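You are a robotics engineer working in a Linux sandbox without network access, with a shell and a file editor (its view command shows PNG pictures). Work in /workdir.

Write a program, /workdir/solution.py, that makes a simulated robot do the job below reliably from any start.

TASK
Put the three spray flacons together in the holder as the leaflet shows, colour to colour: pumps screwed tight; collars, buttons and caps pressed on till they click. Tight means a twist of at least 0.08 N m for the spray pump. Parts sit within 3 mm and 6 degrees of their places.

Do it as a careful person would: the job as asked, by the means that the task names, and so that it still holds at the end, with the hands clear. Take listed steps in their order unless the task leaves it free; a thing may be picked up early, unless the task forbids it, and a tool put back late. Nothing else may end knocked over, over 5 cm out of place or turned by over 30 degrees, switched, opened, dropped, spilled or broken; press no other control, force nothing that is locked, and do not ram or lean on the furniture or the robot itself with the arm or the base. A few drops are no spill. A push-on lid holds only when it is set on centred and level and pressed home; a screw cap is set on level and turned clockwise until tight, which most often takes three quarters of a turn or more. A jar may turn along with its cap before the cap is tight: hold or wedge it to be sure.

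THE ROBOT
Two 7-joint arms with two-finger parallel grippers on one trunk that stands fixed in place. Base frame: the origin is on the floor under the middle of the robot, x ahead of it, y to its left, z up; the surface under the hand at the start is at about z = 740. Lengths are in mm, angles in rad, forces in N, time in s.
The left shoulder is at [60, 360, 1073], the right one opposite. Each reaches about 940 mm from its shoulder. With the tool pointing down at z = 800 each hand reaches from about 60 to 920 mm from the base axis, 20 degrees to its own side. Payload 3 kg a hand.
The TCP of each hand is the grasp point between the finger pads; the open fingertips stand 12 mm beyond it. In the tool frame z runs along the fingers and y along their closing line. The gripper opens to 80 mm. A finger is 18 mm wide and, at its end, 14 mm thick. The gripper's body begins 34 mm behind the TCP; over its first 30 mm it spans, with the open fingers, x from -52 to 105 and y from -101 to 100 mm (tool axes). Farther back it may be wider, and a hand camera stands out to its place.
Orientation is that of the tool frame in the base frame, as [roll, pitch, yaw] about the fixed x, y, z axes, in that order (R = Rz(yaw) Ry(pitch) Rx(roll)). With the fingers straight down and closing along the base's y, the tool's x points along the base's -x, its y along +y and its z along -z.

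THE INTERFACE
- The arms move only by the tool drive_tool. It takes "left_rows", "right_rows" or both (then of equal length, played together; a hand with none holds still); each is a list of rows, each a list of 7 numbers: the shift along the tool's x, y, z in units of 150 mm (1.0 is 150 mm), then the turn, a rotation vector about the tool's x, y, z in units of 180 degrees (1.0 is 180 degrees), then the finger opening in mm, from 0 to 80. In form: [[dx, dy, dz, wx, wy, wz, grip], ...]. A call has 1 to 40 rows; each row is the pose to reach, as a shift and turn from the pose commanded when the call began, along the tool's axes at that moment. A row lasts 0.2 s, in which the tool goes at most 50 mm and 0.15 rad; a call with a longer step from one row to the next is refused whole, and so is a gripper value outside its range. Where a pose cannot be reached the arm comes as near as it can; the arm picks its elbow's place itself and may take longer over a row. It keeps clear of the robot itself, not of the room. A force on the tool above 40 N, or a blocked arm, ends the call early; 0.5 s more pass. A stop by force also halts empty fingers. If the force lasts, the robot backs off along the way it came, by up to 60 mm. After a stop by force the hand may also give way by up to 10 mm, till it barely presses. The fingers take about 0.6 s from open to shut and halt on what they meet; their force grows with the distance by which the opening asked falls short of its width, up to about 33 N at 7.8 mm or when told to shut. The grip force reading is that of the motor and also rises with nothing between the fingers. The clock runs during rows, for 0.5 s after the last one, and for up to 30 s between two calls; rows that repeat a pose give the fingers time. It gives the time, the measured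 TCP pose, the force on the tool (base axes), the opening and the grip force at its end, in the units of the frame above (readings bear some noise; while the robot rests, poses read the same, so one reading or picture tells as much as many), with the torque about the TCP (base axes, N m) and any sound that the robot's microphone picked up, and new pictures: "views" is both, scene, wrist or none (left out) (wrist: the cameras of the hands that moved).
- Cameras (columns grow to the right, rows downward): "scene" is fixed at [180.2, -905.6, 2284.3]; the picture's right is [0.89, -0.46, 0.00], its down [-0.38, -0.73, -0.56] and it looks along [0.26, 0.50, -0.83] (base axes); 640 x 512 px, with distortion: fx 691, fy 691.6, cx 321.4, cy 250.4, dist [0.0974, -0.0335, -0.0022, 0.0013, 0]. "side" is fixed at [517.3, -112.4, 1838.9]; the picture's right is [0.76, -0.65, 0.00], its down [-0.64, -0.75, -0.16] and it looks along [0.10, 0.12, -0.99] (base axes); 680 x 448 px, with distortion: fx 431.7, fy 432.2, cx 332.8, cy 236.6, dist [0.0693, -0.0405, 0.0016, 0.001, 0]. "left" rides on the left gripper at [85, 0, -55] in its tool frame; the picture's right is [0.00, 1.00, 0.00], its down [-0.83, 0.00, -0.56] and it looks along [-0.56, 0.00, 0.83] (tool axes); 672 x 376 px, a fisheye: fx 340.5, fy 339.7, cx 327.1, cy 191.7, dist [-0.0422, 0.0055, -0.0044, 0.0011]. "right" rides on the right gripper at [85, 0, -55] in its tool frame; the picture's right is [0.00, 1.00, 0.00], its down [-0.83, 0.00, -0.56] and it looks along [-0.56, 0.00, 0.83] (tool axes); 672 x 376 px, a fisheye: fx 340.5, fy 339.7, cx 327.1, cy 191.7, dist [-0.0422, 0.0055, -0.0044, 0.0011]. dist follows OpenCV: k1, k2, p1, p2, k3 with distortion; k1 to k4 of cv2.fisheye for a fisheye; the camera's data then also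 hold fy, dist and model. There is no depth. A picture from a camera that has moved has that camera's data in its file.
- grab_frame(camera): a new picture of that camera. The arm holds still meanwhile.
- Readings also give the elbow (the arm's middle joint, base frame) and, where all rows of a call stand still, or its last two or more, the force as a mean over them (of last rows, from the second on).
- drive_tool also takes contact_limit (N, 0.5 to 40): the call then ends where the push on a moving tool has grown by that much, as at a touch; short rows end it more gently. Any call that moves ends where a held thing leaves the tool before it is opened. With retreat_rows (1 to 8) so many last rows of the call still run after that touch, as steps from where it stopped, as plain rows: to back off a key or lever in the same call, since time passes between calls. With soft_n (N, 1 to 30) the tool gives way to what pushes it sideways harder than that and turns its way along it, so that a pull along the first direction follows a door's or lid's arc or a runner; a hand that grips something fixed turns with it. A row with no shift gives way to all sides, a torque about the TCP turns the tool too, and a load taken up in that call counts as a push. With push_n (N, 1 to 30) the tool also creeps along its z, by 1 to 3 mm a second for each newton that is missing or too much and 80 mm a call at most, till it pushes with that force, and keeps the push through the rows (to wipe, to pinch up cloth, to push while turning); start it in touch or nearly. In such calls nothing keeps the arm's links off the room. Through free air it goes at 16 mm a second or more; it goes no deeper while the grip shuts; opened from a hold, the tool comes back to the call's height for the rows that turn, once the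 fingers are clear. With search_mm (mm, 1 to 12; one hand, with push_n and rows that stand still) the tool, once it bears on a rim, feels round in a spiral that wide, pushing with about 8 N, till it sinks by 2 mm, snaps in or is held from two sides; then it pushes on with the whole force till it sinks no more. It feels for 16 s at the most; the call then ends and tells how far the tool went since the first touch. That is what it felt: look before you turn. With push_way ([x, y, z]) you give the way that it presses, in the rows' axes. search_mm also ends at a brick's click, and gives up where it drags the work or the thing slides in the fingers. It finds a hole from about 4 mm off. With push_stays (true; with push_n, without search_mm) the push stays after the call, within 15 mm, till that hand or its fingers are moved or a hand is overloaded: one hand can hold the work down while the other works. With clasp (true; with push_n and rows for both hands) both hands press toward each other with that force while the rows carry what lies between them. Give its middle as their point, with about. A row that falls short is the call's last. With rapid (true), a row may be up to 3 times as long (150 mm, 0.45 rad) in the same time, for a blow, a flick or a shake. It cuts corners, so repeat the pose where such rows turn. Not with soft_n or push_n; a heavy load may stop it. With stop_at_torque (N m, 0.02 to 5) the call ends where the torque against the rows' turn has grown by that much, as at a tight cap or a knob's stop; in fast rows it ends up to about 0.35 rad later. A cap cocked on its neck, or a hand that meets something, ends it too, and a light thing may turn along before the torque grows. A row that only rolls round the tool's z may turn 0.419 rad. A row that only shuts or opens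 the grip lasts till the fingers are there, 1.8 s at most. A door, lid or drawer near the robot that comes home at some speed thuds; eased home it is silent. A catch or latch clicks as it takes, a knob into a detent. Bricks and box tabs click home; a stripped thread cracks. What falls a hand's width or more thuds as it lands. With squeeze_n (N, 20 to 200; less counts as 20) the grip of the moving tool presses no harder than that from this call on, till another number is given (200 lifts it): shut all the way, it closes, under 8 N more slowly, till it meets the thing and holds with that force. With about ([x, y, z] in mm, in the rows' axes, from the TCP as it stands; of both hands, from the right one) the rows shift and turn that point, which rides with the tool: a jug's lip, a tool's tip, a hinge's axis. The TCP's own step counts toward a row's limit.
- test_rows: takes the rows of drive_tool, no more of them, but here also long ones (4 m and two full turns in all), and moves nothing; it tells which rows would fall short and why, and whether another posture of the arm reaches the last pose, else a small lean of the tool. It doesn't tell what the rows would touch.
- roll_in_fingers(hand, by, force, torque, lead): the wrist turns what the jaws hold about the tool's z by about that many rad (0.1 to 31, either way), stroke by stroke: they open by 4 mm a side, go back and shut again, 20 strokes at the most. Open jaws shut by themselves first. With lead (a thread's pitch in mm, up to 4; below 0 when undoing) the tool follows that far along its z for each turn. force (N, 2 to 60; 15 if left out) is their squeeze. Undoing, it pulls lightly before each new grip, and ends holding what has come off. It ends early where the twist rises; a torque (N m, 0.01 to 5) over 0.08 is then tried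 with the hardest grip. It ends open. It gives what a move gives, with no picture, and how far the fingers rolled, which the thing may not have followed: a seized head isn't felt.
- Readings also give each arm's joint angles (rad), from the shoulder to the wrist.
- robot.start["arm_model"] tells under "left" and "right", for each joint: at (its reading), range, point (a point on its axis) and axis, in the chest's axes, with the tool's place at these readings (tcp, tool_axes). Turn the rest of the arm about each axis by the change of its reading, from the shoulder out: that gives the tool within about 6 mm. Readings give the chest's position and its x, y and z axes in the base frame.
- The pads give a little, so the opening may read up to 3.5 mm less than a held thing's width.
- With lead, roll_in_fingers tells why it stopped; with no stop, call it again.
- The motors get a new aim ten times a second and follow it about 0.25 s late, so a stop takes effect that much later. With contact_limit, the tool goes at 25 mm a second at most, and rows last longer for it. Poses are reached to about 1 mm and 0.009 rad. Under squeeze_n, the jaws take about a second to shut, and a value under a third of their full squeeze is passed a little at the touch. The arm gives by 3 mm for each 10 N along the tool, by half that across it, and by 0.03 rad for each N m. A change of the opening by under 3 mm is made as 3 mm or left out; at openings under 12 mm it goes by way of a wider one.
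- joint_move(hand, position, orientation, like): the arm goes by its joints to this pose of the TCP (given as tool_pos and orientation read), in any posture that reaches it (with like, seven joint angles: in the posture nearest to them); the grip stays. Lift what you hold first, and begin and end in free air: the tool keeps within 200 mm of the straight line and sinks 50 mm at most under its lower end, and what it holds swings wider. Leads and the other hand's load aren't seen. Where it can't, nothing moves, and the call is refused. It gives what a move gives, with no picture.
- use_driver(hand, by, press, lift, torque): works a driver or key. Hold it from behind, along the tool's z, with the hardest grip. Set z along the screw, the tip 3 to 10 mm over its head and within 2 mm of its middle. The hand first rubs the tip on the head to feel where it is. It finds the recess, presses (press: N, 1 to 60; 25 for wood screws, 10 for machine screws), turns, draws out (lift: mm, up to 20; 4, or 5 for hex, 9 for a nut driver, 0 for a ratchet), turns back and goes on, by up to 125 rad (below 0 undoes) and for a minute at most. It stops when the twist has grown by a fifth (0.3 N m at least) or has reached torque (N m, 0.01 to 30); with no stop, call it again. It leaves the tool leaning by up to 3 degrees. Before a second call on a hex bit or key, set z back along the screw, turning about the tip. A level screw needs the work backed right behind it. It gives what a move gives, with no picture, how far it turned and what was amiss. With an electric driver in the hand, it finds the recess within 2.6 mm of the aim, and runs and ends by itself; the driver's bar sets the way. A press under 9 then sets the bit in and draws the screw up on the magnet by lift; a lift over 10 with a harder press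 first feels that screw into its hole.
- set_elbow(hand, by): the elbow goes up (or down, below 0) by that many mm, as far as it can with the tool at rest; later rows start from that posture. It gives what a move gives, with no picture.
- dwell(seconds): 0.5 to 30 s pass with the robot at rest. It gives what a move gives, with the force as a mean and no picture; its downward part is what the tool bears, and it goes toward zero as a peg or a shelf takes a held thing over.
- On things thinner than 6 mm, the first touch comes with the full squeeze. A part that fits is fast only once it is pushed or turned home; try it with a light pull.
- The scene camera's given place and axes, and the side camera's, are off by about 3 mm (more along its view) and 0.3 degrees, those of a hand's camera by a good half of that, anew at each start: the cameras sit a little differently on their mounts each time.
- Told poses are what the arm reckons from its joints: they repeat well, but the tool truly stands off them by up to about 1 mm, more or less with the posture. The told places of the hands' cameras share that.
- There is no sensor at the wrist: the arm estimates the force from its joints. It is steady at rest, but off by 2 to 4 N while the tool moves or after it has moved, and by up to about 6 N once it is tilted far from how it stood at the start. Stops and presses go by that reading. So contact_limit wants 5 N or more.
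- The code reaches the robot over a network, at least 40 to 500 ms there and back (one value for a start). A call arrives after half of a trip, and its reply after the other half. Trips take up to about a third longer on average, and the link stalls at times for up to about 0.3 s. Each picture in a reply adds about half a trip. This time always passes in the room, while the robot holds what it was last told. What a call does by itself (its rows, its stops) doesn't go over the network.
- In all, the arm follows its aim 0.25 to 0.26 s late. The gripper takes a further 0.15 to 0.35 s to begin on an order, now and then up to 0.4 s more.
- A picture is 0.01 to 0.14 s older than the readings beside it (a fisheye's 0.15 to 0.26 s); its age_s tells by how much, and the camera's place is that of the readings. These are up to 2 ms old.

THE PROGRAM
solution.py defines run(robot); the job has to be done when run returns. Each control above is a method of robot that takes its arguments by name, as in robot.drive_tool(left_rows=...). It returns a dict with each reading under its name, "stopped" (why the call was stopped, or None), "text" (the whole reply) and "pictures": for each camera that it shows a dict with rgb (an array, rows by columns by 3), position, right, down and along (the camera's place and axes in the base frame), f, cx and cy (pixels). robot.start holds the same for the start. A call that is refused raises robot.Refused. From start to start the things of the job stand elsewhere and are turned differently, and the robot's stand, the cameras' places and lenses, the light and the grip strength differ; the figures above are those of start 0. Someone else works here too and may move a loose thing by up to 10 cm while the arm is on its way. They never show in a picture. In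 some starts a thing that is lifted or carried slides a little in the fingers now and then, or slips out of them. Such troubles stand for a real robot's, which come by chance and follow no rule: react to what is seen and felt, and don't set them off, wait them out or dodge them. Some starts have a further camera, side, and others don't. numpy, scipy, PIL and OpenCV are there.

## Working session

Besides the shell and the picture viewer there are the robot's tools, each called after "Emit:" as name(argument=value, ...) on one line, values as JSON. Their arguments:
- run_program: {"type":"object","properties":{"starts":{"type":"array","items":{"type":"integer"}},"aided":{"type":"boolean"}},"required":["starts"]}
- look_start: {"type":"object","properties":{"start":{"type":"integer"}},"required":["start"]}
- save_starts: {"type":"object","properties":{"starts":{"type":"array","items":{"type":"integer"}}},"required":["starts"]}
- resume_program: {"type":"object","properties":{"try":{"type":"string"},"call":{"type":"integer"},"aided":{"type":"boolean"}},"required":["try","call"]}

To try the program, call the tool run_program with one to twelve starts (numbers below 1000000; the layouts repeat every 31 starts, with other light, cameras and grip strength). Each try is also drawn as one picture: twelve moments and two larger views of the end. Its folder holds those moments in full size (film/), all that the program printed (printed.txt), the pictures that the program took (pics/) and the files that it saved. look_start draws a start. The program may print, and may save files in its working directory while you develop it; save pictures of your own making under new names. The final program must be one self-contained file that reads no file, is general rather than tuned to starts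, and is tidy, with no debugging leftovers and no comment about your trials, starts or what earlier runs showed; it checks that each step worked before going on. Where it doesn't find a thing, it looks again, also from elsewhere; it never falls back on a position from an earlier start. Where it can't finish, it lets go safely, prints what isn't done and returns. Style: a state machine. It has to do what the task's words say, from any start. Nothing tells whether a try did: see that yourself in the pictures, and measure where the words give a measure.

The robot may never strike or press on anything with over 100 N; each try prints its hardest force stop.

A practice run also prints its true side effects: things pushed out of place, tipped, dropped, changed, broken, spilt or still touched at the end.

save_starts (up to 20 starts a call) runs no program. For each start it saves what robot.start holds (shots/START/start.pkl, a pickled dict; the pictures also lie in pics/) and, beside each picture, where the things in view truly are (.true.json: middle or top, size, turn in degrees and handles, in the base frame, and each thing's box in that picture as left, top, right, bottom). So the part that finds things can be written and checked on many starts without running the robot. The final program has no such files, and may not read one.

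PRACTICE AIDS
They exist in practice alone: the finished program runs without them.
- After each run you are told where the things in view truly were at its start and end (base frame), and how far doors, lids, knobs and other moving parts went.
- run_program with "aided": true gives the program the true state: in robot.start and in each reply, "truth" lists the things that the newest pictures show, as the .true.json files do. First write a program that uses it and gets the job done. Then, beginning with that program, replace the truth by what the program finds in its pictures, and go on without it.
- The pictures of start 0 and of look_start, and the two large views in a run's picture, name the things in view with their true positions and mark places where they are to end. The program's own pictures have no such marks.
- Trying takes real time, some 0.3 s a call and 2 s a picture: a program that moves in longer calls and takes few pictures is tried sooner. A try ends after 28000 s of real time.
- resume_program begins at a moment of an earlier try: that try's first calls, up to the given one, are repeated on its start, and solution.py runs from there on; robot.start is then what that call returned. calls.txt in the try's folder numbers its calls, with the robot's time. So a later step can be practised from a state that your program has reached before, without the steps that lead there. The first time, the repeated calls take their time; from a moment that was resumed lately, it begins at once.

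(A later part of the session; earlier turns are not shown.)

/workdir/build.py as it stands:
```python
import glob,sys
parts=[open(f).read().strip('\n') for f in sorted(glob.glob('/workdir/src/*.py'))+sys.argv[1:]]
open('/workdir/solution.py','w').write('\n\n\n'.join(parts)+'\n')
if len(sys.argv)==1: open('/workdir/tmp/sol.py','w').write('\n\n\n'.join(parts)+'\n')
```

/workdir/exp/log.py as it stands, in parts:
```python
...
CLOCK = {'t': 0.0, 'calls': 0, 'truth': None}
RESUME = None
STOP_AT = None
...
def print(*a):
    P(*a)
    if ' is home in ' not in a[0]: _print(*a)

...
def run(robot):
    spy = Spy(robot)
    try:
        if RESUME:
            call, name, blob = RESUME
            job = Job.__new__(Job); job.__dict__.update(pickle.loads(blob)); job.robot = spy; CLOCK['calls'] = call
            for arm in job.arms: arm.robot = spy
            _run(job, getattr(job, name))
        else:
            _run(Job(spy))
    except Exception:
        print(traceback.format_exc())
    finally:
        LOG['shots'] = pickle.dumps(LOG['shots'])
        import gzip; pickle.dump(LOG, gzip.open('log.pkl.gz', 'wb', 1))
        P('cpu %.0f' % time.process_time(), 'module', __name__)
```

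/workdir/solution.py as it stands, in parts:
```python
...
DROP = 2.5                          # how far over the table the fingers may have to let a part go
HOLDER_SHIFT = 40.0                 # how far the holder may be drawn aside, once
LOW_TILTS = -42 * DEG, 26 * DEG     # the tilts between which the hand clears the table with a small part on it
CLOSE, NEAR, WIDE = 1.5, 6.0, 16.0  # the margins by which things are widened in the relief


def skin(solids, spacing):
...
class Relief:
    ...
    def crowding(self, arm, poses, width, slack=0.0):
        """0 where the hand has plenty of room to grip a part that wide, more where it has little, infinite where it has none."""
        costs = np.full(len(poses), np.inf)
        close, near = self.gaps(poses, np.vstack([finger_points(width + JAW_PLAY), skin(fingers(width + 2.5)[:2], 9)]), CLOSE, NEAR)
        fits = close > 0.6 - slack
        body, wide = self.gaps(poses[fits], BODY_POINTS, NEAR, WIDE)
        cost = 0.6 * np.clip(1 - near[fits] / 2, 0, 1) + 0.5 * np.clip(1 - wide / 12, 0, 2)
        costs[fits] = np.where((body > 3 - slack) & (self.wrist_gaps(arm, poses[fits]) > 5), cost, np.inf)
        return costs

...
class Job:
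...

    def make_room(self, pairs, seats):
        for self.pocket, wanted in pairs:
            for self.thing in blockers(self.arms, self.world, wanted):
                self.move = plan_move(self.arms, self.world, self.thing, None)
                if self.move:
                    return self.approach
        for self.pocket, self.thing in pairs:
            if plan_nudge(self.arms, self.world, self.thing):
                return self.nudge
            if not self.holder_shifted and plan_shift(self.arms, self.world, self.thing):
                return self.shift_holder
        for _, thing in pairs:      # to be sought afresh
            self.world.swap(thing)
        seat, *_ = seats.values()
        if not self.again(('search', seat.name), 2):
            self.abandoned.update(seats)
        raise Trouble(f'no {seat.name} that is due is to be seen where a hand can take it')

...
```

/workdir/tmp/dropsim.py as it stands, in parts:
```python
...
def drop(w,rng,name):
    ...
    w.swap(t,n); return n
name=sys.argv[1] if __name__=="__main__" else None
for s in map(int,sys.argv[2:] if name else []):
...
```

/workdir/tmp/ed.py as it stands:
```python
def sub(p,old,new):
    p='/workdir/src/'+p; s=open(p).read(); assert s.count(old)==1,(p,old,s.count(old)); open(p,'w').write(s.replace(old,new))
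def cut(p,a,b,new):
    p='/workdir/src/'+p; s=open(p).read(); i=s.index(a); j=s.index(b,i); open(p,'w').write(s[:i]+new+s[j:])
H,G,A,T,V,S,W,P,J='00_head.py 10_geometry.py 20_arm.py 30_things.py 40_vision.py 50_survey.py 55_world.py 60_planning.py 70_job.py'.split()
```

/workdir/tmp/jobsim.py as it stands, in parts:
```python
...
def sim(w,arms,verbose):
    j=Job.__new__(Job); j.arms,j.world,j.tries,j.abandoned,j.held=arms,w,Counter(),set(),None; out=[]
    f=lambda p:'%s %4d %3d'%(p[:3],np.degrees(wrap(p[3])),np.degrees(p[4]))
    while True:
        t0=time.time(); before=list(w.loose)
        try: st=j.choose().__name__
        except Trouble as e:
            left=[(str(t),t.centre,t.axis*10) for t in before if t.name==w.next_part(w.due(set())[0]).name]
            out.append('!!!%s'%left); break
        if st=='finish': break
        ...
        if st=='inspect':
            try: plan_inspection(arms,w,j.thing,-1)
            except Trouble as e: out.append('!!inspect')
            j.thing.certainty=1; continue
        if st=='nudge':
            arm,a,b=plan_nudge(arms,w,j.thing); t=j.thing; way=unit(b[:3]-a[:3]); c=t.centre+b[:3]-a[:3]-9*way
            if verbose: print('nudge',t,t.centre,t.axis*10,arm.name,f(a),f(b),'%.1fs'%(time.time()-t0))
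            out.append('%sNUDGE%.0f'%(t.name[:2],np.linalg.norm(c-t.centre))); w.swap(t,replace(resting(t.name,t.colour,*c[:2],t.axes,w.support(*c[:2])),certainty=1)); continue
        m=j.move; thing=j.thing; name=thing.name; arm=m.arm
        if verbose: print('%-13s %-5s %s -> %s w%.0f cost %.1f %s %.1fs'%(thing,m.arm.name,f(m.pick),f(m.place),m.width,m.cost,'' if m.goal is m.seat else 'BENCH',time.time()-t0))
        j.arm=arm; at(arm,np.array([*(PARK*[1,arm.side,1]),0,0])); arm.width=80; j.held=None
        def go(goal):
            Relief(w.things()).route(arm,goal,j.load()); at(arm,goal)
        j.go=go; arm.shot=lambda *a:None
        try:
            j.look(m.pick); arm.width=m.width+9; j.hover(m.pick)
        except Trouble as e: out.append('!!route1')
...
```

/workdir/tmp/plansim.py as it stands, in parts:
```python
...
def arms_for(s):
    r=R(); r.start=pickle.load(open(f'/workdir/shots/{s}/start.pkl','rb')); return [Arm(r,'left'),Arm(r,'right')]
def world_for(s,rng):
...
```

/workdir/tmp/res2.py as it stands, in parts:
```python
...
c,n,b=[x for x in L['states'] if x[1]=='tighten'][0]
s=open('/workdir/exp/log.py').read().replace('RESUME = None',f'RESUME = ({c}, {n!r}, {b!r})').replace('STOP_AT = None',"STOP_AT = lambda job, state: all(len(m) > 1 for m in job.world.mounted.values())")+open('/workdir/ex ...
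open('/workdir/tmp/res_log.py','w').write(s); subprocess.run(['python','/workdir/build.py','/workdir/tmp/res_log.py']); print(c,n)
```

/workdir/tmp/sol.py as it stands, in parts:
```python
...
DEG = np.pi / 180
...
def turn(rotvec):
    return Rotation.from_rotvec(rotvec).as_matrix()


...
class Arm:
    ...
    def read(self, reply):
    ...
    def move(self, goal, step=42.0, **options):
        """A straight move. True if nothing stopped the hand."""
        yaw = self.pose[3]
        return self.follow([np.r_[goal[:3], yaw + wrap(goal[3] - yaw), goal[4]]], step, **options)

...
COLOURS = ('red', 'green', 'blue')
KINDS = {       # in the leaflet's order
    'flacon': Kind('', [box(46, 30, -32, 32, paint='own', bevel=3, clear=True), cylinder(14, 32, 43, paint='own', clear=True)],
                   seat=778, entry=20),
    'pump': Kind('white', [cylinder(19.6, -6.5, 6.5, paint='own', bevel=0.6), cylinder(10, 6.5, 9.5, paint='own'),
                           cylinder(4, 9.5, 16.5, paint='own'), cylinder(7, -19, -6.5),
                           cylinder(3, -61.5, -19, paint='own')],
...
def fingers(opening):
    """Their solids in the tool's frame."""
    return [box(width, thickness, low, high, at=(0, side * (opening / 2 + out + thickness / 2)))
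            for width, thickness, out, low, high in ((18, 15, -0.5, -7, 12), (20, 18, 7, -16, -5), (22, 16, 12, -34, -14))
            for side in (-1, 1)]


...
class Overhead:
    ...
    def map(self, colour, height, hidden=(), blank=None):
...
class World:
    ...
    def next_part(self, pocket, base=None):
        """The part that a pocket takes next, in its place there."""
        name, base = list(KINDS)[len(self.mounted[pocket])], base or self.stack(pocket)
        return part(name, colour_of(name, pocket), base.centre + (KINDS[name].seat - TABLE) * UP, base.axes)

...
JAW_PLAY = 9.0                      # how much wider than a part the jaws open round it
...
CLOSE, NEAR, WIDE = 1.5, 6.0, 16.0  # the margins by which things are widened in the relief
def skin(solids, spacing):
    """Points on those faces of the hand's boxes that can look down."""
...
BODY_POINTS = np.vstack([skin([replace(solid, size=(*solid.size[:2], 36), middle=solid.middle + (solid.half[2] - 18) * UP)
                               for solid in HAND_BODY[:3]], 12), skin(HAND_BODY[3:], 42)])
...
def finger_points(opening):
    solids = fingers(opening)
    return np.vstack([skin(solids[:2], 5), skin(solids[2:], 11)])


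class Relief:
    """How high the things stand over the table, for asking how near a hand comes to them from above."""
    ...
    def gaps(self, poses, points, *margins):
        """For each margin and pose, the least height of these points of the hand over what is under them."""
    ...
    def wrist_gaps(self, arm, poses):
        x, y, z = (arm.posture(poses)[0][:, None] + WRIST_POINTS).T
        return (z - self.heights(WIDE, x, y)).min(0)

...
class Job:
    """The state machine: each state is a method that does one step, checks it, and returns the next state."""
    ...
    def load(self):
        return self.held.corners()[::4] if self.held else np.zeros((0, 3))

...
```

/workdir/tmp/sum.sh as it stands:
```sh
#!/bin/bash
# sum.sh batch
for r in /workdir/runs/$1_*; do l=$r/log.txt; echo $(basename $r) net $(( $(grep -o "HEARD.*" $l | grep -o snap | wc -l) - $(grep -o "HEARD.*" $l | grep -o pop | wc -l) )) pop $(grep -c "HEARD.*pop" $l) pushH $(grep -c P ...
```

Emit:
run_program(starts=[63])

```text
start 63: the program ran to its end; ended at 1209 s after 496 calls; force stops 0; side effects: none; picture: runs/036_start63/film.png
truly, at the start (base frame, mm): flacon holder middle [701.0, 140.0, 753.0], turned -135.0 degrees; red flacon middle [608.0, 508.0, 783.0], turned -165.0 degrees; green flacon middle [729.0, 553.0, 783.0], turned 134.0 degrees; blue flacon middle [645.0, 405.0, 783.0], turned -165.0 degrees; spray pump middle [795.0, 542.0, 790.0], turned -96.0 degrees; gold collar middle [714.0, -234.0, 754.0], turned -141.0 degrees; black push button middle [585.0, -116.0, 753.0], turned -78.0 degrees; red flacon cap middle [811.0, -230.0, 761.0], turned -176.0 degrees; spray pump middle [788.0, 472.0, 790.0], turned -96.0 degrees; gold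 collar middle [837.0, -297.0, 754.0], turned -104.0 degrees; black push button middle [720.0, -159.0, 753.0], turned 11.0 degrees; green flacon cap middle [689.0, -102.0, 761.0], turned -3.0 degrees; spray pump middle [781.0, 403.0, 790.0], turned -96.0 degrees; gold collar middle [804.0, -117.0, 754.0], turned -118.0 degrees; black push button middle [828.0, -42.0, 747.0], turned 68.0 degrees; blue flacon cap middle [697.0, -312.0, 761.0], turned 40.0 degrees
truly, at the end (base frame, mm): flacon holder middle [702.0, 141.0, 753.0], turned -136.0 degrees; red flacon middle [760.0, 190.0, 783.0], turned 45.0 degrees; green flacon middle [706.0, 137.0, 783.0], turned 45.0 degrees; blue flacon middle [653.0, 85.0, 783.0], turned 44.0 degrees; spray pump middle [653.0, 85.0, 795.0], turned 110.0 degrees; gold collar middle [760.0, 190.0, 818.0], turned -86.0 degrees; black push button middle [760.0, 190.0, 836.0], turned -46.0 degrees; red flacon cap middle [760.0, 190.0, 829.0], turned 46.0 degrees; spray pump middle [706.0, 137.0, 795.0], turned 143.0 degrees; gold collar middle [653.0, 85.0, 818.0], turned -41.0 degrees; black push button middle [706.0, 137.0, 836.0], turned -50.0 degrees; green flacon cap middle [706.0, 137.0, 829.0], turned 166.0 degrees; spray pump middle [760.0, 190.0, 795.0], turned 134.0 degrees; gold collar middle [706.0, 137.0, 818.0], turned -135.0 degrees; black push button middle [653.0, 85.0, 836.0], turned 157.0 degrees; blue flacon cap middle [653.0, 85.0, 829.0], turned -76.0 degrees
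All three flacons are put together.
```

```bash
cd /workdir; grep -n "TROUBLE\|SHIFT\|NUDGE\|left the tool" runs/036_start63/log.txt | cut -c1-200; bash tmp/sum.sh 036; grep -n "^\[[0-9 ]*\] [A-Z_]* " runs/036_start63/log.txt | grep -v HEIGHT | awk '{printf "%s%s %s %s %s; ", $1,"",$3,$4,$6}' | sed 's/[0-9]*:\[//g' | cut -c1-3000
```

```text
036_start63 net 9 pop 0 pushH 0 tight 3 mount 15 search 1 bench 2 nudge 0 slips 0 [496 1208] cpu 95
0 SURVEY None 0.1; 19 update 17s []; 19 red flacon 507.3; 19 green flacon 551.6; 19 blue flacon 403.8; 19 red cap 810.6; 19 green cap 688.1; 19 blue cap 696.; 19 gold collar 713.4; 19 gold collar 803.5; 19 gold collar 836.6; 19 white pump 401.1; 19 white pump 471.; 19 white pump 540.6; 19 black button 719.5; 19 black button -43.; 19 black button 584.1; 19 plan left 507.3; 19 APPROACH red flacon; 24 seen red [608.; 24 plan left 507.7; 24 PICK red flacon; 27 l 12 ->; 28 l 1 ->; 30 AIM red flacon; 35 holder [700.7 739.8]; 35 in hand flacon; 35 placing (757.9 817.0; 35 MOUNT red flacon; 37 l 6 ->; 38 l 14 ->; 39 l 3 ->; 41 CHECK red flacon; 46 holder [700.8 740.; 46 seen red [758.5; 46 plan left 551.6; 46 APPROACH green flacon; 50 seen green [729.; 50 plan left 552.3; 50 PICK green flacon; 53 l 12 ->; 54 l 1 ->; 55 AIM green flacon; 59 holder [701.4 740.1]; 59 in hand flacon; 59 placing (706.0 804.5; 59 MOUNT green flacon; 61 l 6 ->; 62 l 14 ->; 63 l 3 ->; 65 CHECK green flacon; 70 holder [701.7 740.7]; 70 seen green [705.3; 70 plan left 403.8; 70 APPROACH blue flacon; 75 seen blue [645.; 75 plan left 404.5; 75 PICK blue flacon; 78 l 12 ->; 79 l 1 ->; 80 AIM blue flacon; 85 holder [701.4 740.5]; 85 in hand flacon; 85 placing (652.8 803.5; 85 MOUNT blue flacon; 87 l 6 ->; 88 l 14 ->; 89 l 3 ->; 91 CHECK blue flacon; 96 holder [701.3 740.2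]; 96 seen blue [652.6; 96 plan left 401.1; 96 APPROACH red pump; 100 seen white [781.; 100 plan left 401.9; 100 PICK red pump; 103 l 10 ->; 104 l 1 ->; 106 AIM red pump; 110 holder [700.8 740.1]; 110 in hand pump; 110 placing (758.2 826.0; 110 MOUNT red pump; 112 l 16 ->; 113 l 7 ->; 114 l 3 ->; 116 TIGHTEN red pump; 116 stroke left 189.2; 117 l 1 [759.5; 121 holder [701.1 740.1]; 121 seen white [758.8; 122 l 1 [786.1; 124 l 11 ->; 125 l 1 ->; 126 l 11 [758.9; 127 l 11 [759.3; 128 l 11 [758.5; 129 l 11 [759.; 130 l 11 [758.9; 131 l 11 [759.3; 132 l 11 [758.9; 133 l 11 [759.4; 134 l 11 [758.5; 135 l 11 [758.6; 136 l 7 ->; 137 l 10 [758.5; 139 l 1 [758.8; 143 holder [701.4 740.3]; 143 seen white [758.4; 143 plan left 471.0; 143 APPROACH green pump; 147 seen white [788.5; 147 plan left 471.7; 147 PICK green pump; 150 l 10 ->; 151 l 1 ->; 153 AIM green pump; 157 holder [701.2 739.9]; 157 in hand pump; 157 placing (704.5 825.7; 157 MOUNT green pump; 159 l 16 ->; 160 l 7 ->; 161 l 3 ->; 163 TIGHTEN green pump; 163 stroke left 136.4; 164 l 1 [705.1; 168 holder [701.3 739.9]; 168 seen white [705.; 169 l 1 [732.3; 171 l 11 ->; 172 l 1 ->; 173 l 11 [705.2; 174 l 11 [705.2; 175 l 11 [705.1; 176 l 11 [705.6; 177 l 11 [705.5; 178 l 11 [705.3; 179 l 11 [705.3; 180 l 11 [705.2; 181 l 11 [705.1; 182 l 11 [705.1; 183 l 7 ->; 184 l 10 [704.7; 186 l 1 [704.8; 190 holder [701.3 740.2]; 190 seen white [704.9; 190 plan left 540.6; 190 APPROACH blue pump; 194 seen white [795.4; 194 plan left 541.1; 194 PICK blue pump; 197 l 10 ->; 198 l 1 ->; 200 AIM blue pump; 205 holder [701.5 740.4]; 205 in hand pump; 205 placing (651.7 825.6; 205 MOUNT
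```

```bash
cd /workdir && sed -n 562,578p runs/035_start63/calls.txt | tr '\n' ';'; cat > tmp/res63.py <<'EOF'
import sys,gzip,pickle,subprocess
L=pickle.load(gzip.open('/workdir/runs/036_start63/log.pkl.gz'))
c,n,b=L['states'][-1]
s=open('/workdir/exp/log.py').read().replace('RESUME = None',f'RESUME = ({sys.argv[1]}, "survey", {b!r})')
s=s.replace("            for arm in job.arms: arm.robot = spy\n","""            for arm in job.arms: arm.robot = spy; arm.read(robot.start); arm.parked = False
            job.tries = Counter(); job.world.loose = []
            job.world.mounted = {p: list(KINDS)[:3 if p == 'blue' else 4] for p in COLOURS}
""")
open('/workdir/tmp/res_log.py','w').write(s); subprocess.run(['python','/workdir/build.py','/workdir/tmp/res_log.py'])
EOF
python tmp/res63.py 591; sed -n 588,594p runs/035_start63/calls.txt | tr '\n' ';'
```

```text
562 1337.5 s drive_tool;563 1337.9 s grab_frame;564 1341.5 s drive_tool;565 1341.9 s grab_frame;566 1344.9 s drive_tool;567 1345.3 s grab_frame;568 1360.7 s joint_move;569 1363.2 s drive_tool;570 1363.6 s grab_frame;571 1366.5 s drive_tool;572 1367.0 s grab_frame;573 1370.6 s drive_tool;574 1371.0 s grab_frame;575 1374.0 s drive_tool;576 1374.5 s grab_frame;577 1376.9 s joint_move;578 1379.4 s drive_tool;588 1408.8 s drive_tool;589 1409.2 s grab_frame;590 1415.4 s drive_tool;591 1417.7 s drive_tool;592 1420.8 s drive_tool;593 1422.5 s drive_tool;594 1424.7 s drive_tool;
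```

Emit:
resume_program(try="035_start63", call=591)

```text
start 63: the program ran to its end; ended at 1968 s after 214 calls; force stops 0; side effects: none; picture: runs/037_start63/film.png
truly, at the start (base frame, mm): flacon holder middle [701.0, 140.0, 753.0], turned -135.0 degrees; red flacon middle [608.0, 508.0, 783.0], turned -165.0 degrees; green flacon middle [729.0, 553.0, 783.0], turned 134.0 degrees; blue flacon middle [645.0, 405.0, 783.0], turned -165.0 degrees; spray pump middle [795.0, 542.0, 790.0], turned -96.0 degrees; gold collar middle [714.0, -234.0, 754.0], turned -141.0 degrees; black push button middle [585.0, -116.0, 753.0], turned -78.0 degrees; red flacon cap middle [811.0, -230.0, 761.0], turned -176.0 degrees; spray pump middle [788.0, 472.0, 790.0], turned -96.0 degrees; gold collar middle [837.0, -297.0, 754.0], turned -104.0 degrees; black push button middle [720.0, -159.0, 753.0], turned 11.0 degrees; green flacon cap middle [689.0, -102.0, 761.0], turned -3.0 degrees; spray pump middle [781.0, 403.0, 790.0], turned -96.0 degrees; gold collar middle [804.0, -117.0, 754.0], turned -118.0 degrees; black push button middle [828.0, -42.0, 747.0], turned 68.0 degrees; blue flacon cap middle [697.0, -312.0, 761.0], turned 40.0 degrees
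truly, at the end (base frame, mm): flacon holder middle [669.0, 139.0, 753.0], turned -139.0 degrees; red flacon middle [729.0, 184.0, 783.0], turned 41.0 degrees; green flacon middle [673.0, 135.0, 783.0], turned 42.0 degrees; blue flacon middle [617.0, 85.0, 783.0], turned 42.0 degrees; spray pump middle [617.0, 85.0, 795.0], turned 126.0 degrees; gold collar middle [729.0, 184.0, 818.0], turned -109.0 degrees; black push button middle [729.0, 184.0, 836.0], turned -51.0 degrees; red flacon cap middle [729.0, 184.0, 829.0], turned 57.0 degrees; spray pump middle [673.0, 135.0, 795.0], turned 138.0 degrees; gold collar middle [617.0, 85.0, 818.0], turned -121.0 degrees; black push button middle [673.0, 135.0, 836.0], turned -53.0 degrees; green flacon cap middle [673.0, 135.0, 829.0], turned 149.0 degrees; spray pump middle [729.0, 184.0, 795.0], turned 138.0 degrees; gold collar middle [673.0, 135.0, 818.0], turned -139.0 degrees; black push button middle [617.0, 85.0, 836.0], turned 116.0 degrees; blue flacon cap middle [617.0, 85.0, 829.0], turned -65.0 degrees
All three flacons are put together.
```

```bash
cd /workdir; awk '/SHIFT_HOLDER/{f=1} f{print; n++} n>46{exit}' runs/037_start63/log.txt | cut -c1-190; grep -c TROUBLE runs/037_start63/log.txt; bash tmp/sum.sh 037
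```

```text
[613 1458] SHIFT_HOLDER blue black button j3 0.3
[619 1490]   holder [702.6 139.9 739.9] -136.1 sc0.68 moved [ 0.2  0.9 -0.3] 
[622 1504]     l 13 contac=7.0 -> [652.2  84.7 803.1] F [ 2.  -0.1  0.5] Mz 0.12 w 39.0  
[623 1505]     l 1 squeez=200.0 -> [652.2  84.7 803.1] F [ 1.6 -1.   0.6] Mz 0.08 w 30.2  
[624 1510]     l 18 contac=20.0 -> [615.5  84.7 805.2] F [10.5 -0.9  0.9] Mz -0.45 w 29.9  
[626 1514] SURVEY blue black button j3 0.2
[646 1552]   update 4s missing [] holder [669.  137.4 740.4] -139 0.71
[646 1552]   plan left (807.2 149.0 756.0 | -62 0) -> (542.5 -67.5 757.4 | -75 0) w13 cost 23.6 BENCH 2.9s
[646 1552] APPROACH blue black button j3 0.4
[651 1570]   seen black button [807.7 150.4 748.4] ax[-0. -0. -1.] sc0.92 ce0.57 moved [0.5 1.4 0.6] 
[651 1570]   plan left (807.7 150.4 756.4 | -62 0) -> (542.5 -67.5 757.4 | -75 0) w13 cost 23.6 BENCH 3.0s
[651 1570] PICK blue black button j3 0.2
[654 1581]     l 10 contac=7.0 -> [807.5 150.2 757. ] F [ 1.4 -2.7  0.3] Mz -0.03 w 21.6  
[655 1582]     l 1 squeez=200.0 -> [807.6 150.2 757.1] F [ 1.5 -2.5  0.5] Mz -0.02 w 12.0  
[657 1587] SET_DOWN blue black button j3 0.2
[659 1593]     l 7 contac=7.0 -> [543.1 -67.9 756.4] F [ 0.6 -0.5  1.1] Mz 0.12 w 12.0 STOP  the force on the tool changed by as much as was asked; the commanded  
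[661 1597]   plan left (548.3 -65.9 756.2 | -165 30) -> (574.2 274.9 759.5 | 20 -42) w13 cost 17.8 BENCH 2.9s
[661 1597] APPROACH blue black button j3 0.3
[666 1609]   seen black button [543.4 -67.8 747.8] ax[-0. -0. -1.] sc0.88 ce0.79 moved [ 0.9 -0.3  1.1] 
[666 1609]   plan left (549.2 -66.2 757.3 | -165 30) -> (574.2 274.9 759.5 | 20 -42) w13 cost 17.8 BENCH 4.1s
[666 1609] PICK blue black button j3 0.8
[669 1621]     l 8 contac=7.0 -> [549.6 -66.5 757.8] F [ 0.7 -0.9 -0.2] Mz -0.04 w 21.6  
[670 1622]     l 1 squeez=200.0 -> [550.1 -66.1 757.9] F [ 1.3 -0.5 -0.5] Mz 0.0 w 11.7  
[672 1626] SET_DOWN blue black button j3 0.8
[675 1638]     l 7 contac=7.0 -> [573.4 274.6 758. ] F [ 1.7 -0.1  0.3] Mz -0.13 w 11.7 STOP  the force on the tool changed by as much as was asked; the commanded  
[677 1642]   plan right (562.4 270.7 755.6 | -160 -30) -> (622.1 77.1 841.8 | 131 60) w13 cost 7.0  3.6s
[677 1642] APPROACH blue black button j3 0.2
[684 1664]   seen black button [569.1 273.  747.6] ax[-0.94 -0.35  0.01] sc0.92 ce0.79 moved [1.6 0.5 1.3] 
[684 1664]   plan right (564.1 271.1 756.9 | -159 -30) -> (622.1 77.1 841.8 | 131 60) w13 cost 6.9  3.0s
[684 1664] PICK blue black button j3 0.4
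[687 1674]     r 8 contac=7.0 -> [563.8 271.1 756.8] F [-2.5  1.   1.8] Mz 0.01 w 22.1  
[688 1676]     r 1 squeez=200.0 -> [563.8 271.1 757. ] F [-2.4  1.   1.8] Mz 0.0 w 11.7  
[689 1678] AIM blue black button j3 0.4
[694 1688]   holder [670.3 138.2 740. ] -138.7 sc0.58 moved [ 1.3  0.8 -0.5] 
[694 1688]   in hand black button [-0.  -0.  10.9] ax[-0.86  0.   -0.51] sc0.99 ce0.79 shift [-0.3 -0.  -0.1] turn [ 0.  -0.9 -0. ]
[694 1688]   placing (623.6 78.3 841.4 | 133 59) goal [617.3  85.1 835.8] base-pocket [-0.   0.2]
[694 1688] MOUNT blue black button j3 1.0
[696 1694]     r 6 contac=7.0 -> [623.4  78.2 849.6] F [ 0.3  1.8 -0.3] Mz 0.21 w 11.7  
[697 1696]     r 7 contac=7.0 -> [623.4  78.3 843.3] F [-1.2  0.6  0.6] Mz 0.07 w 11.7  
[698 1698]     r 3 push_n=7.0 -> [623.6  78.3 841.5] F [-2.  -0.1  4.9] Mz 0.13 w 11.7  HEARD snap
[700 1702] The black button is home in the blue pocket.
[700 1702] INSPECT red red cap j3 0.9
[705 1716]   seen red cap [ 815.3 -238.1  761.6] ax[-1.   -0.09  0.01] sc0.89 ce0.33 moved [1.1 0.9 0.3] 
[705 1716]   plan right (803.9 -239.1 761.7 | 5 -0) -> (544.5 -78.7 757.6 | 100 -0) w30 cost 7.5 BENCH 3.5s
[705 1716] APPROACH red red cap j3 0.2
[709 1725]   seen red cap [ 815.2 -238.2  762. ] ax[-1.   -0.09  0.01] sc0.88 ce0.63 moved [-0.1 -0.1  0.4] 
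[709 1725]   plan right (803.8 -239.2 762.1 | 5 -0) -> (544.5 -78.7 757.6 | 100 -0) w30 cost 7.5 BENCH 4.2s
0
037_start63 net 4 pop 0 pushH 0 tight 0 mount 4 search 0 bench 3 nudge 0 slips 0 [805 1968] cpu 76
```

View /workdir/runs/037_start63/film.png

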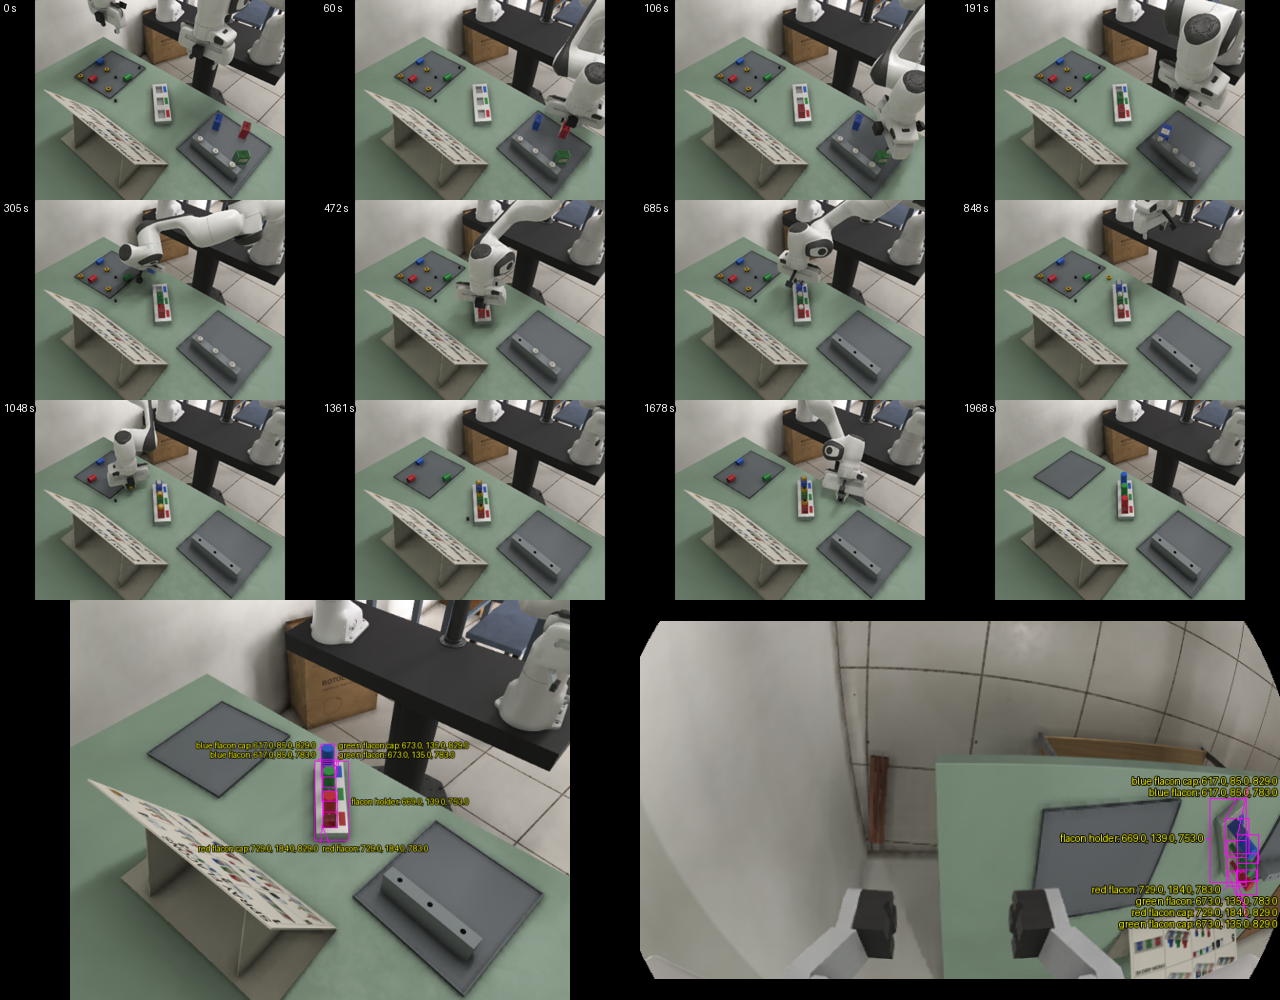

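```bash
cd /workdir/tmp && python - <<'EOF'
from ed import *
sub(J,'''    def make_room(self, pairs, seats):
''','''    def make_room(self, pairs, seats):
        """The state that frees a part which no hand can take: another part, the part itself or the holder is moved."""
''')
sub(P,'''HOLDER_SHIFT = 40.0                 # how far the holder may be drawn aside, once
LOW_TILTS''','''LOW_TILTS''')
sub(P,'''by which things are widened in the relief
''','''by which things are widened in the relief
HOLDER_SHIFT = 40.0                 # how far the holder may be drawn aside, once in the job
''')
EOF
cd .. && python build.py && cp solution.py tmp/final_038.py && python -m pyflakes solution.py 2>&1 | head; awk 'length>132' solution.py | wc -l; diff tmp/final_031.py solution.py | grep '^[<>]' | wc -l; grep -n "open(\|pickle\|truth\|aided" solution.py; python -c "import ast;ast.parse(open('solution.py').read())"; cd tmp && OMP_NUM_THREADS=1 timeout 400 python dropsim.py flacon 3 7 2>&1 | cut -c1-200
```

```text
python3.13: No module named pyflakes
0
94
3 [719. 334. 778.] [ 0.  0. 10.] rack [ -18. -140.] flL4 flL1 flL0 2s
7 [712. 238. 769.] [-10.   0.   0.] rack [ -3. -66.] flL0 flL9> flR2 flL4 7s
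```

```bash
cd /workdir/tmp && export OMP_NUM_THREADS=1 && sed -i "s/        m=j.move; thing=j.thing/        if st=='shift_holder':\n            arm,a,b=plan_shift(arms,w,j.thing); w.holder=replace(w.holder,centre=w.holder.centre+b[:3]-a[:3]); j.holder_shifted=True; out.append('SHIFT'); continue\n        m=j.move; thing=j.thing/; s/j.abandoned,j.held=arms,w,Counter(),set(),None/j.abandoned,j.held,j.holder_shifted=arms,w,Counter(),set(),None,False/" jobsim.py && (timeout 300 python dropsim.py flacon $(seq 0 45) > d1.txt 2>&1 & timeout 300 python dropsim.py cap $(seq 0 30) > d2.txt 2>&1; wait); wc -l d1.txt d2.txt; grep -h "NUDGE\|SHIFT\|!!\|Error" d1.txt d2.txt | cut -c1-190
```

```text
  46 d1.txt
  26 d2.txt
  72 total
30 [744. 155. 755.] [-0. 10.  0.] rack [173. -68.] flL0 flL0 SHIFT flL14> !!route2 the green flacon cannot be put in place as it is held flL7 18s
31 [763. 237. 761.] [-0. 10.  0.] rack [ 64. -53.] flL2 flL0 flNUDGE66 flL13> flR7> flL0 24s
42 [678. 384. 761.] [-0. 10.  0.] rack [  62. -129.] flL0 flL0 flL13> !!route2 the red flacon cannot be put in place as it is held flL8 9s
44 [778.  60. 755.] [-0. 10.  0.] rack [241. -71.] flL1 flL0 !!![('red flacon', array([778.,  60., 755.]), array([ 7., -7.,  0.]))] 7s
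```

```bash
cd /workdir/tmp && export OMP_NUM_THREADS=1 && (python dropsim.py flacon 30 > a.txt & python dropsim.py flacon 42 > b.txt; wait); cut -c1-170 a.txt b.txt; grep -c "w46" ../runs/03*/log.txt ../runs/027*/log.txt 2>/dev/null | tr '\n' ' '; grep -l "cannot be put in place" ../runs/*/printed.txt
```

```text
blue flacon   left  [629. 370. 804.]   -5 -18 -> [828. 105. 804.] -161 -18 w30 cost 0.4  0.1s
red flacon    left  [757. 379. 804.] -120   0 -> [686.  56. 804.]   18   0 w30 cost 0.2  0.1s
green flacon  left  [739. 152. 755.]   37  -5 -> [654. 264. 763.]  -80  -5 w46 cost 13.5 BENCH 2.5s
green flacon  left  [661. 226. 767.]  -80 -53 -> [775.  52. 810.]  -71  36 w46 cost 7.4  2.3s
30 [744. 155. 755.] [-0. 10.  0.] rack [173. -68.] flL0 flL0 SHIFT flL14> !!route2 the green flacon cannot be put in place as it is held flL7 13s
blue flacon   left  [753. 501. 804.]   -4   6 -> [788.  99. 804.]   -9   6 w30 cost 0.0  0.2s
green flacon  left  [726. 425. 804.]  -30   6 -> [714. 111. 804.]   -9   6 w30 cost 0.1  0.1s
red flacon    left  [697. 388. 761.]   12  -5 -> [577. 270. 757.]  -40  -5 w46 cost 12.7 BENCH 2.9s
red flacon    left  [587. 262. 761.]  -40 -41 -> [641. 129. 810.]  -99  48 w46 cost 7.5  3.2s
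42 [678. 384. 761.] [-0. 10.  0.] rack [  62. -129.] flL0 flL0 flL13> !!route2 the red flacon cannot be put in place as it is held flL8 8s
../runs/030_start27/log.txt:0 ../runs/032_start51/log.txt:2 ../runs/032_start53/log.txt:0 ../runs/032_start55/log.txt:0 ../runs/034_start37/log.txt:0 ../runs/036_start63/log.txt:0 ../runs/037_start63/log.txt:0 ../runs/027_start34/log.txt:2 ../runs/027_start35/log.txt:4 ../runs/027_start36/log.txt:0 ../runs/027_start37/log.txt:0 ../runs/027_start38/log.txt:2 ../runs/027_start39/log.txt:0 ../runs/027_start40/log.txt:0 ../runs/027_start41/log.txt:0 ../runs/027_start42/log.txt:0 ../runs/027_start43/log.txt:2 ../runs/027_start44/log.txt:0 ../runs/027_start45/log.txt:6 ../runs/020_start3/printed.txt
../runs/023_start6/printed.txt
```

```bash
cd /workdir/tmp && cat > plc.py <<'EOF'
# how often does placing() reject a planned hold that is a little off?
from dropsim import *
import sol
def crowd(narrow):
    def crowding(self, arm, poses, width, slack=0.0):
        costs = np.full(len(poses), np.inf)
        close, near = self.gaps(poses, np.vstack([finger_points(width + JAW_PLAY - narrow*slack), skin(fingers(width + 2.5)[:2], 9)]), CLOSE, NEAR)
        fits = close > 0.6 - slack
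        body, wide = self.gaps(poses[fits], BODY_POINTS, NEAR, WIDE)
        cost = 0.6 * np.clip(1 - near[fits] / 2, 0, 1) + 0.5 * np.clip(1 - wide / 12, 0, 2)
        costs[fits] = np.where((body > 3 - slack) & (self.wrist_gaps(arm, poses[fits]) > 5), cost, np.inf)
        return costs
    return crowding
orig=Job.placing; R=np.random.default_rng(0)
def placing(j,goal):
    held=j.held; res=[]; w0=j.arm.width
    for narrow in (0,2):
        Relief.crowding=crowd(narrow); bad=0
        for k in range(12):
            j.held=replace(held,centre=held.centre+R.normal(0,.5,3)*[1,0,1],axes=turn(R.normal(0,1.0,3)*DEG*[.2,1,.2])@held.axes); j.arm.width=w0-.3
            try: orig(j,replace(goal,centre=goal.centre+R.normal(0,.4,3)*[1,1,0]))
            except Trouble: bad+=1
        res.append(bad)
    j.held=held; j.arm.width=w0
    if any(res): print('   ',held,'w%.0f tilt %.0f'%(w0,np.degrees(j.move.place[4])),'rejected of 12:',res,flush=True)
    N[0]+=1
Job.placing=placing; N=[0]
name=sys.argv[1]
for s in map(int,sys.argv[2:]):
    rng=np.random.default_rng(s); w=world_for(s%31,rng); n=drop(w,rng,name)
    due=w.due; w.due=lambda a:[p for p in due(a) if w.next_part(p).name==name]
    sim(w,arms_for(s%31),False)
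print(name,'placings',N)
EOF
sed -i 's/^name=sys.argv\[1\] if __name__=="__main__" else None/name=sys.argv[1] if __name__=="__main__" else None/' dropsim.py
export OMP_NUM_THREADS=1; (timeout 560 python plc.py flacon $(seq 0 45) > a.txt 2>&1 & (timeout 190 python plc.py cap $(seq 0 9); timeout 180 python plc.py button $(seq 0 9); timeout 180 python plc.py collar $(seq 0 9)) > b.txt 2>&1; wait); cut -c1-150 a.txt b.txt
```

```text
    green flacon w46 tilt 36 rejected of 12: [4, 1]
    red flacon w46 tilt 48 rejected of 12: [9, 0]
    blue flacon w46 tilt 42 rejected of 12: [6, 3]
flacon placings [137]
cap placings [30]
button placings [30]
    gold collar w24 tilt 54 rejected of 12: [0, 1]
collar placings [30]
```

```bash
cd /workdir/tmp && python - <<'EOF'
from ed import *
sub(P,'''        close, near = self.gaps(poses, np.vstack([finger_points(width + JAW_PLAY), skin(fingers(width + 2.5)[:2], 9)]), CLOSE, NEAR)
''','''        jaws = np.vstack([finger_points(width + JAW_PLAY - 2 * slack), skin(fingers(width + 2.5)[:2], 9)])
        close, near = self.gaps(poses, jaws, CLOSE, NEAR)
''')
EOF
cd .. && python build.py && cp solution.py tmp/final_038.py && cd tmp && OMP_NUM_THREADS=1 python jobsim.py 9 12 2>&1 | cut -c1-220; cd ..; tail -3 solution.py
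```

```text
9 flL0 flL0 flL0 puL1 (l180,0) puL1 (l180,0) puL1 (l180,0) coL1 coR1 coR1 buL0 buR1 buL0 caL9> caR3 caR5 caR7 32s
12 flL0 flL2 flL2 puL1 (l180,0) puL1 (r180,0) puL1 (r180,0) coR1 coR1 coR1 buR1 buR1 buR1 caR7> caL3 caR21> caR6 caR3 29s

def run(robot):
    Job(robot).run()
```

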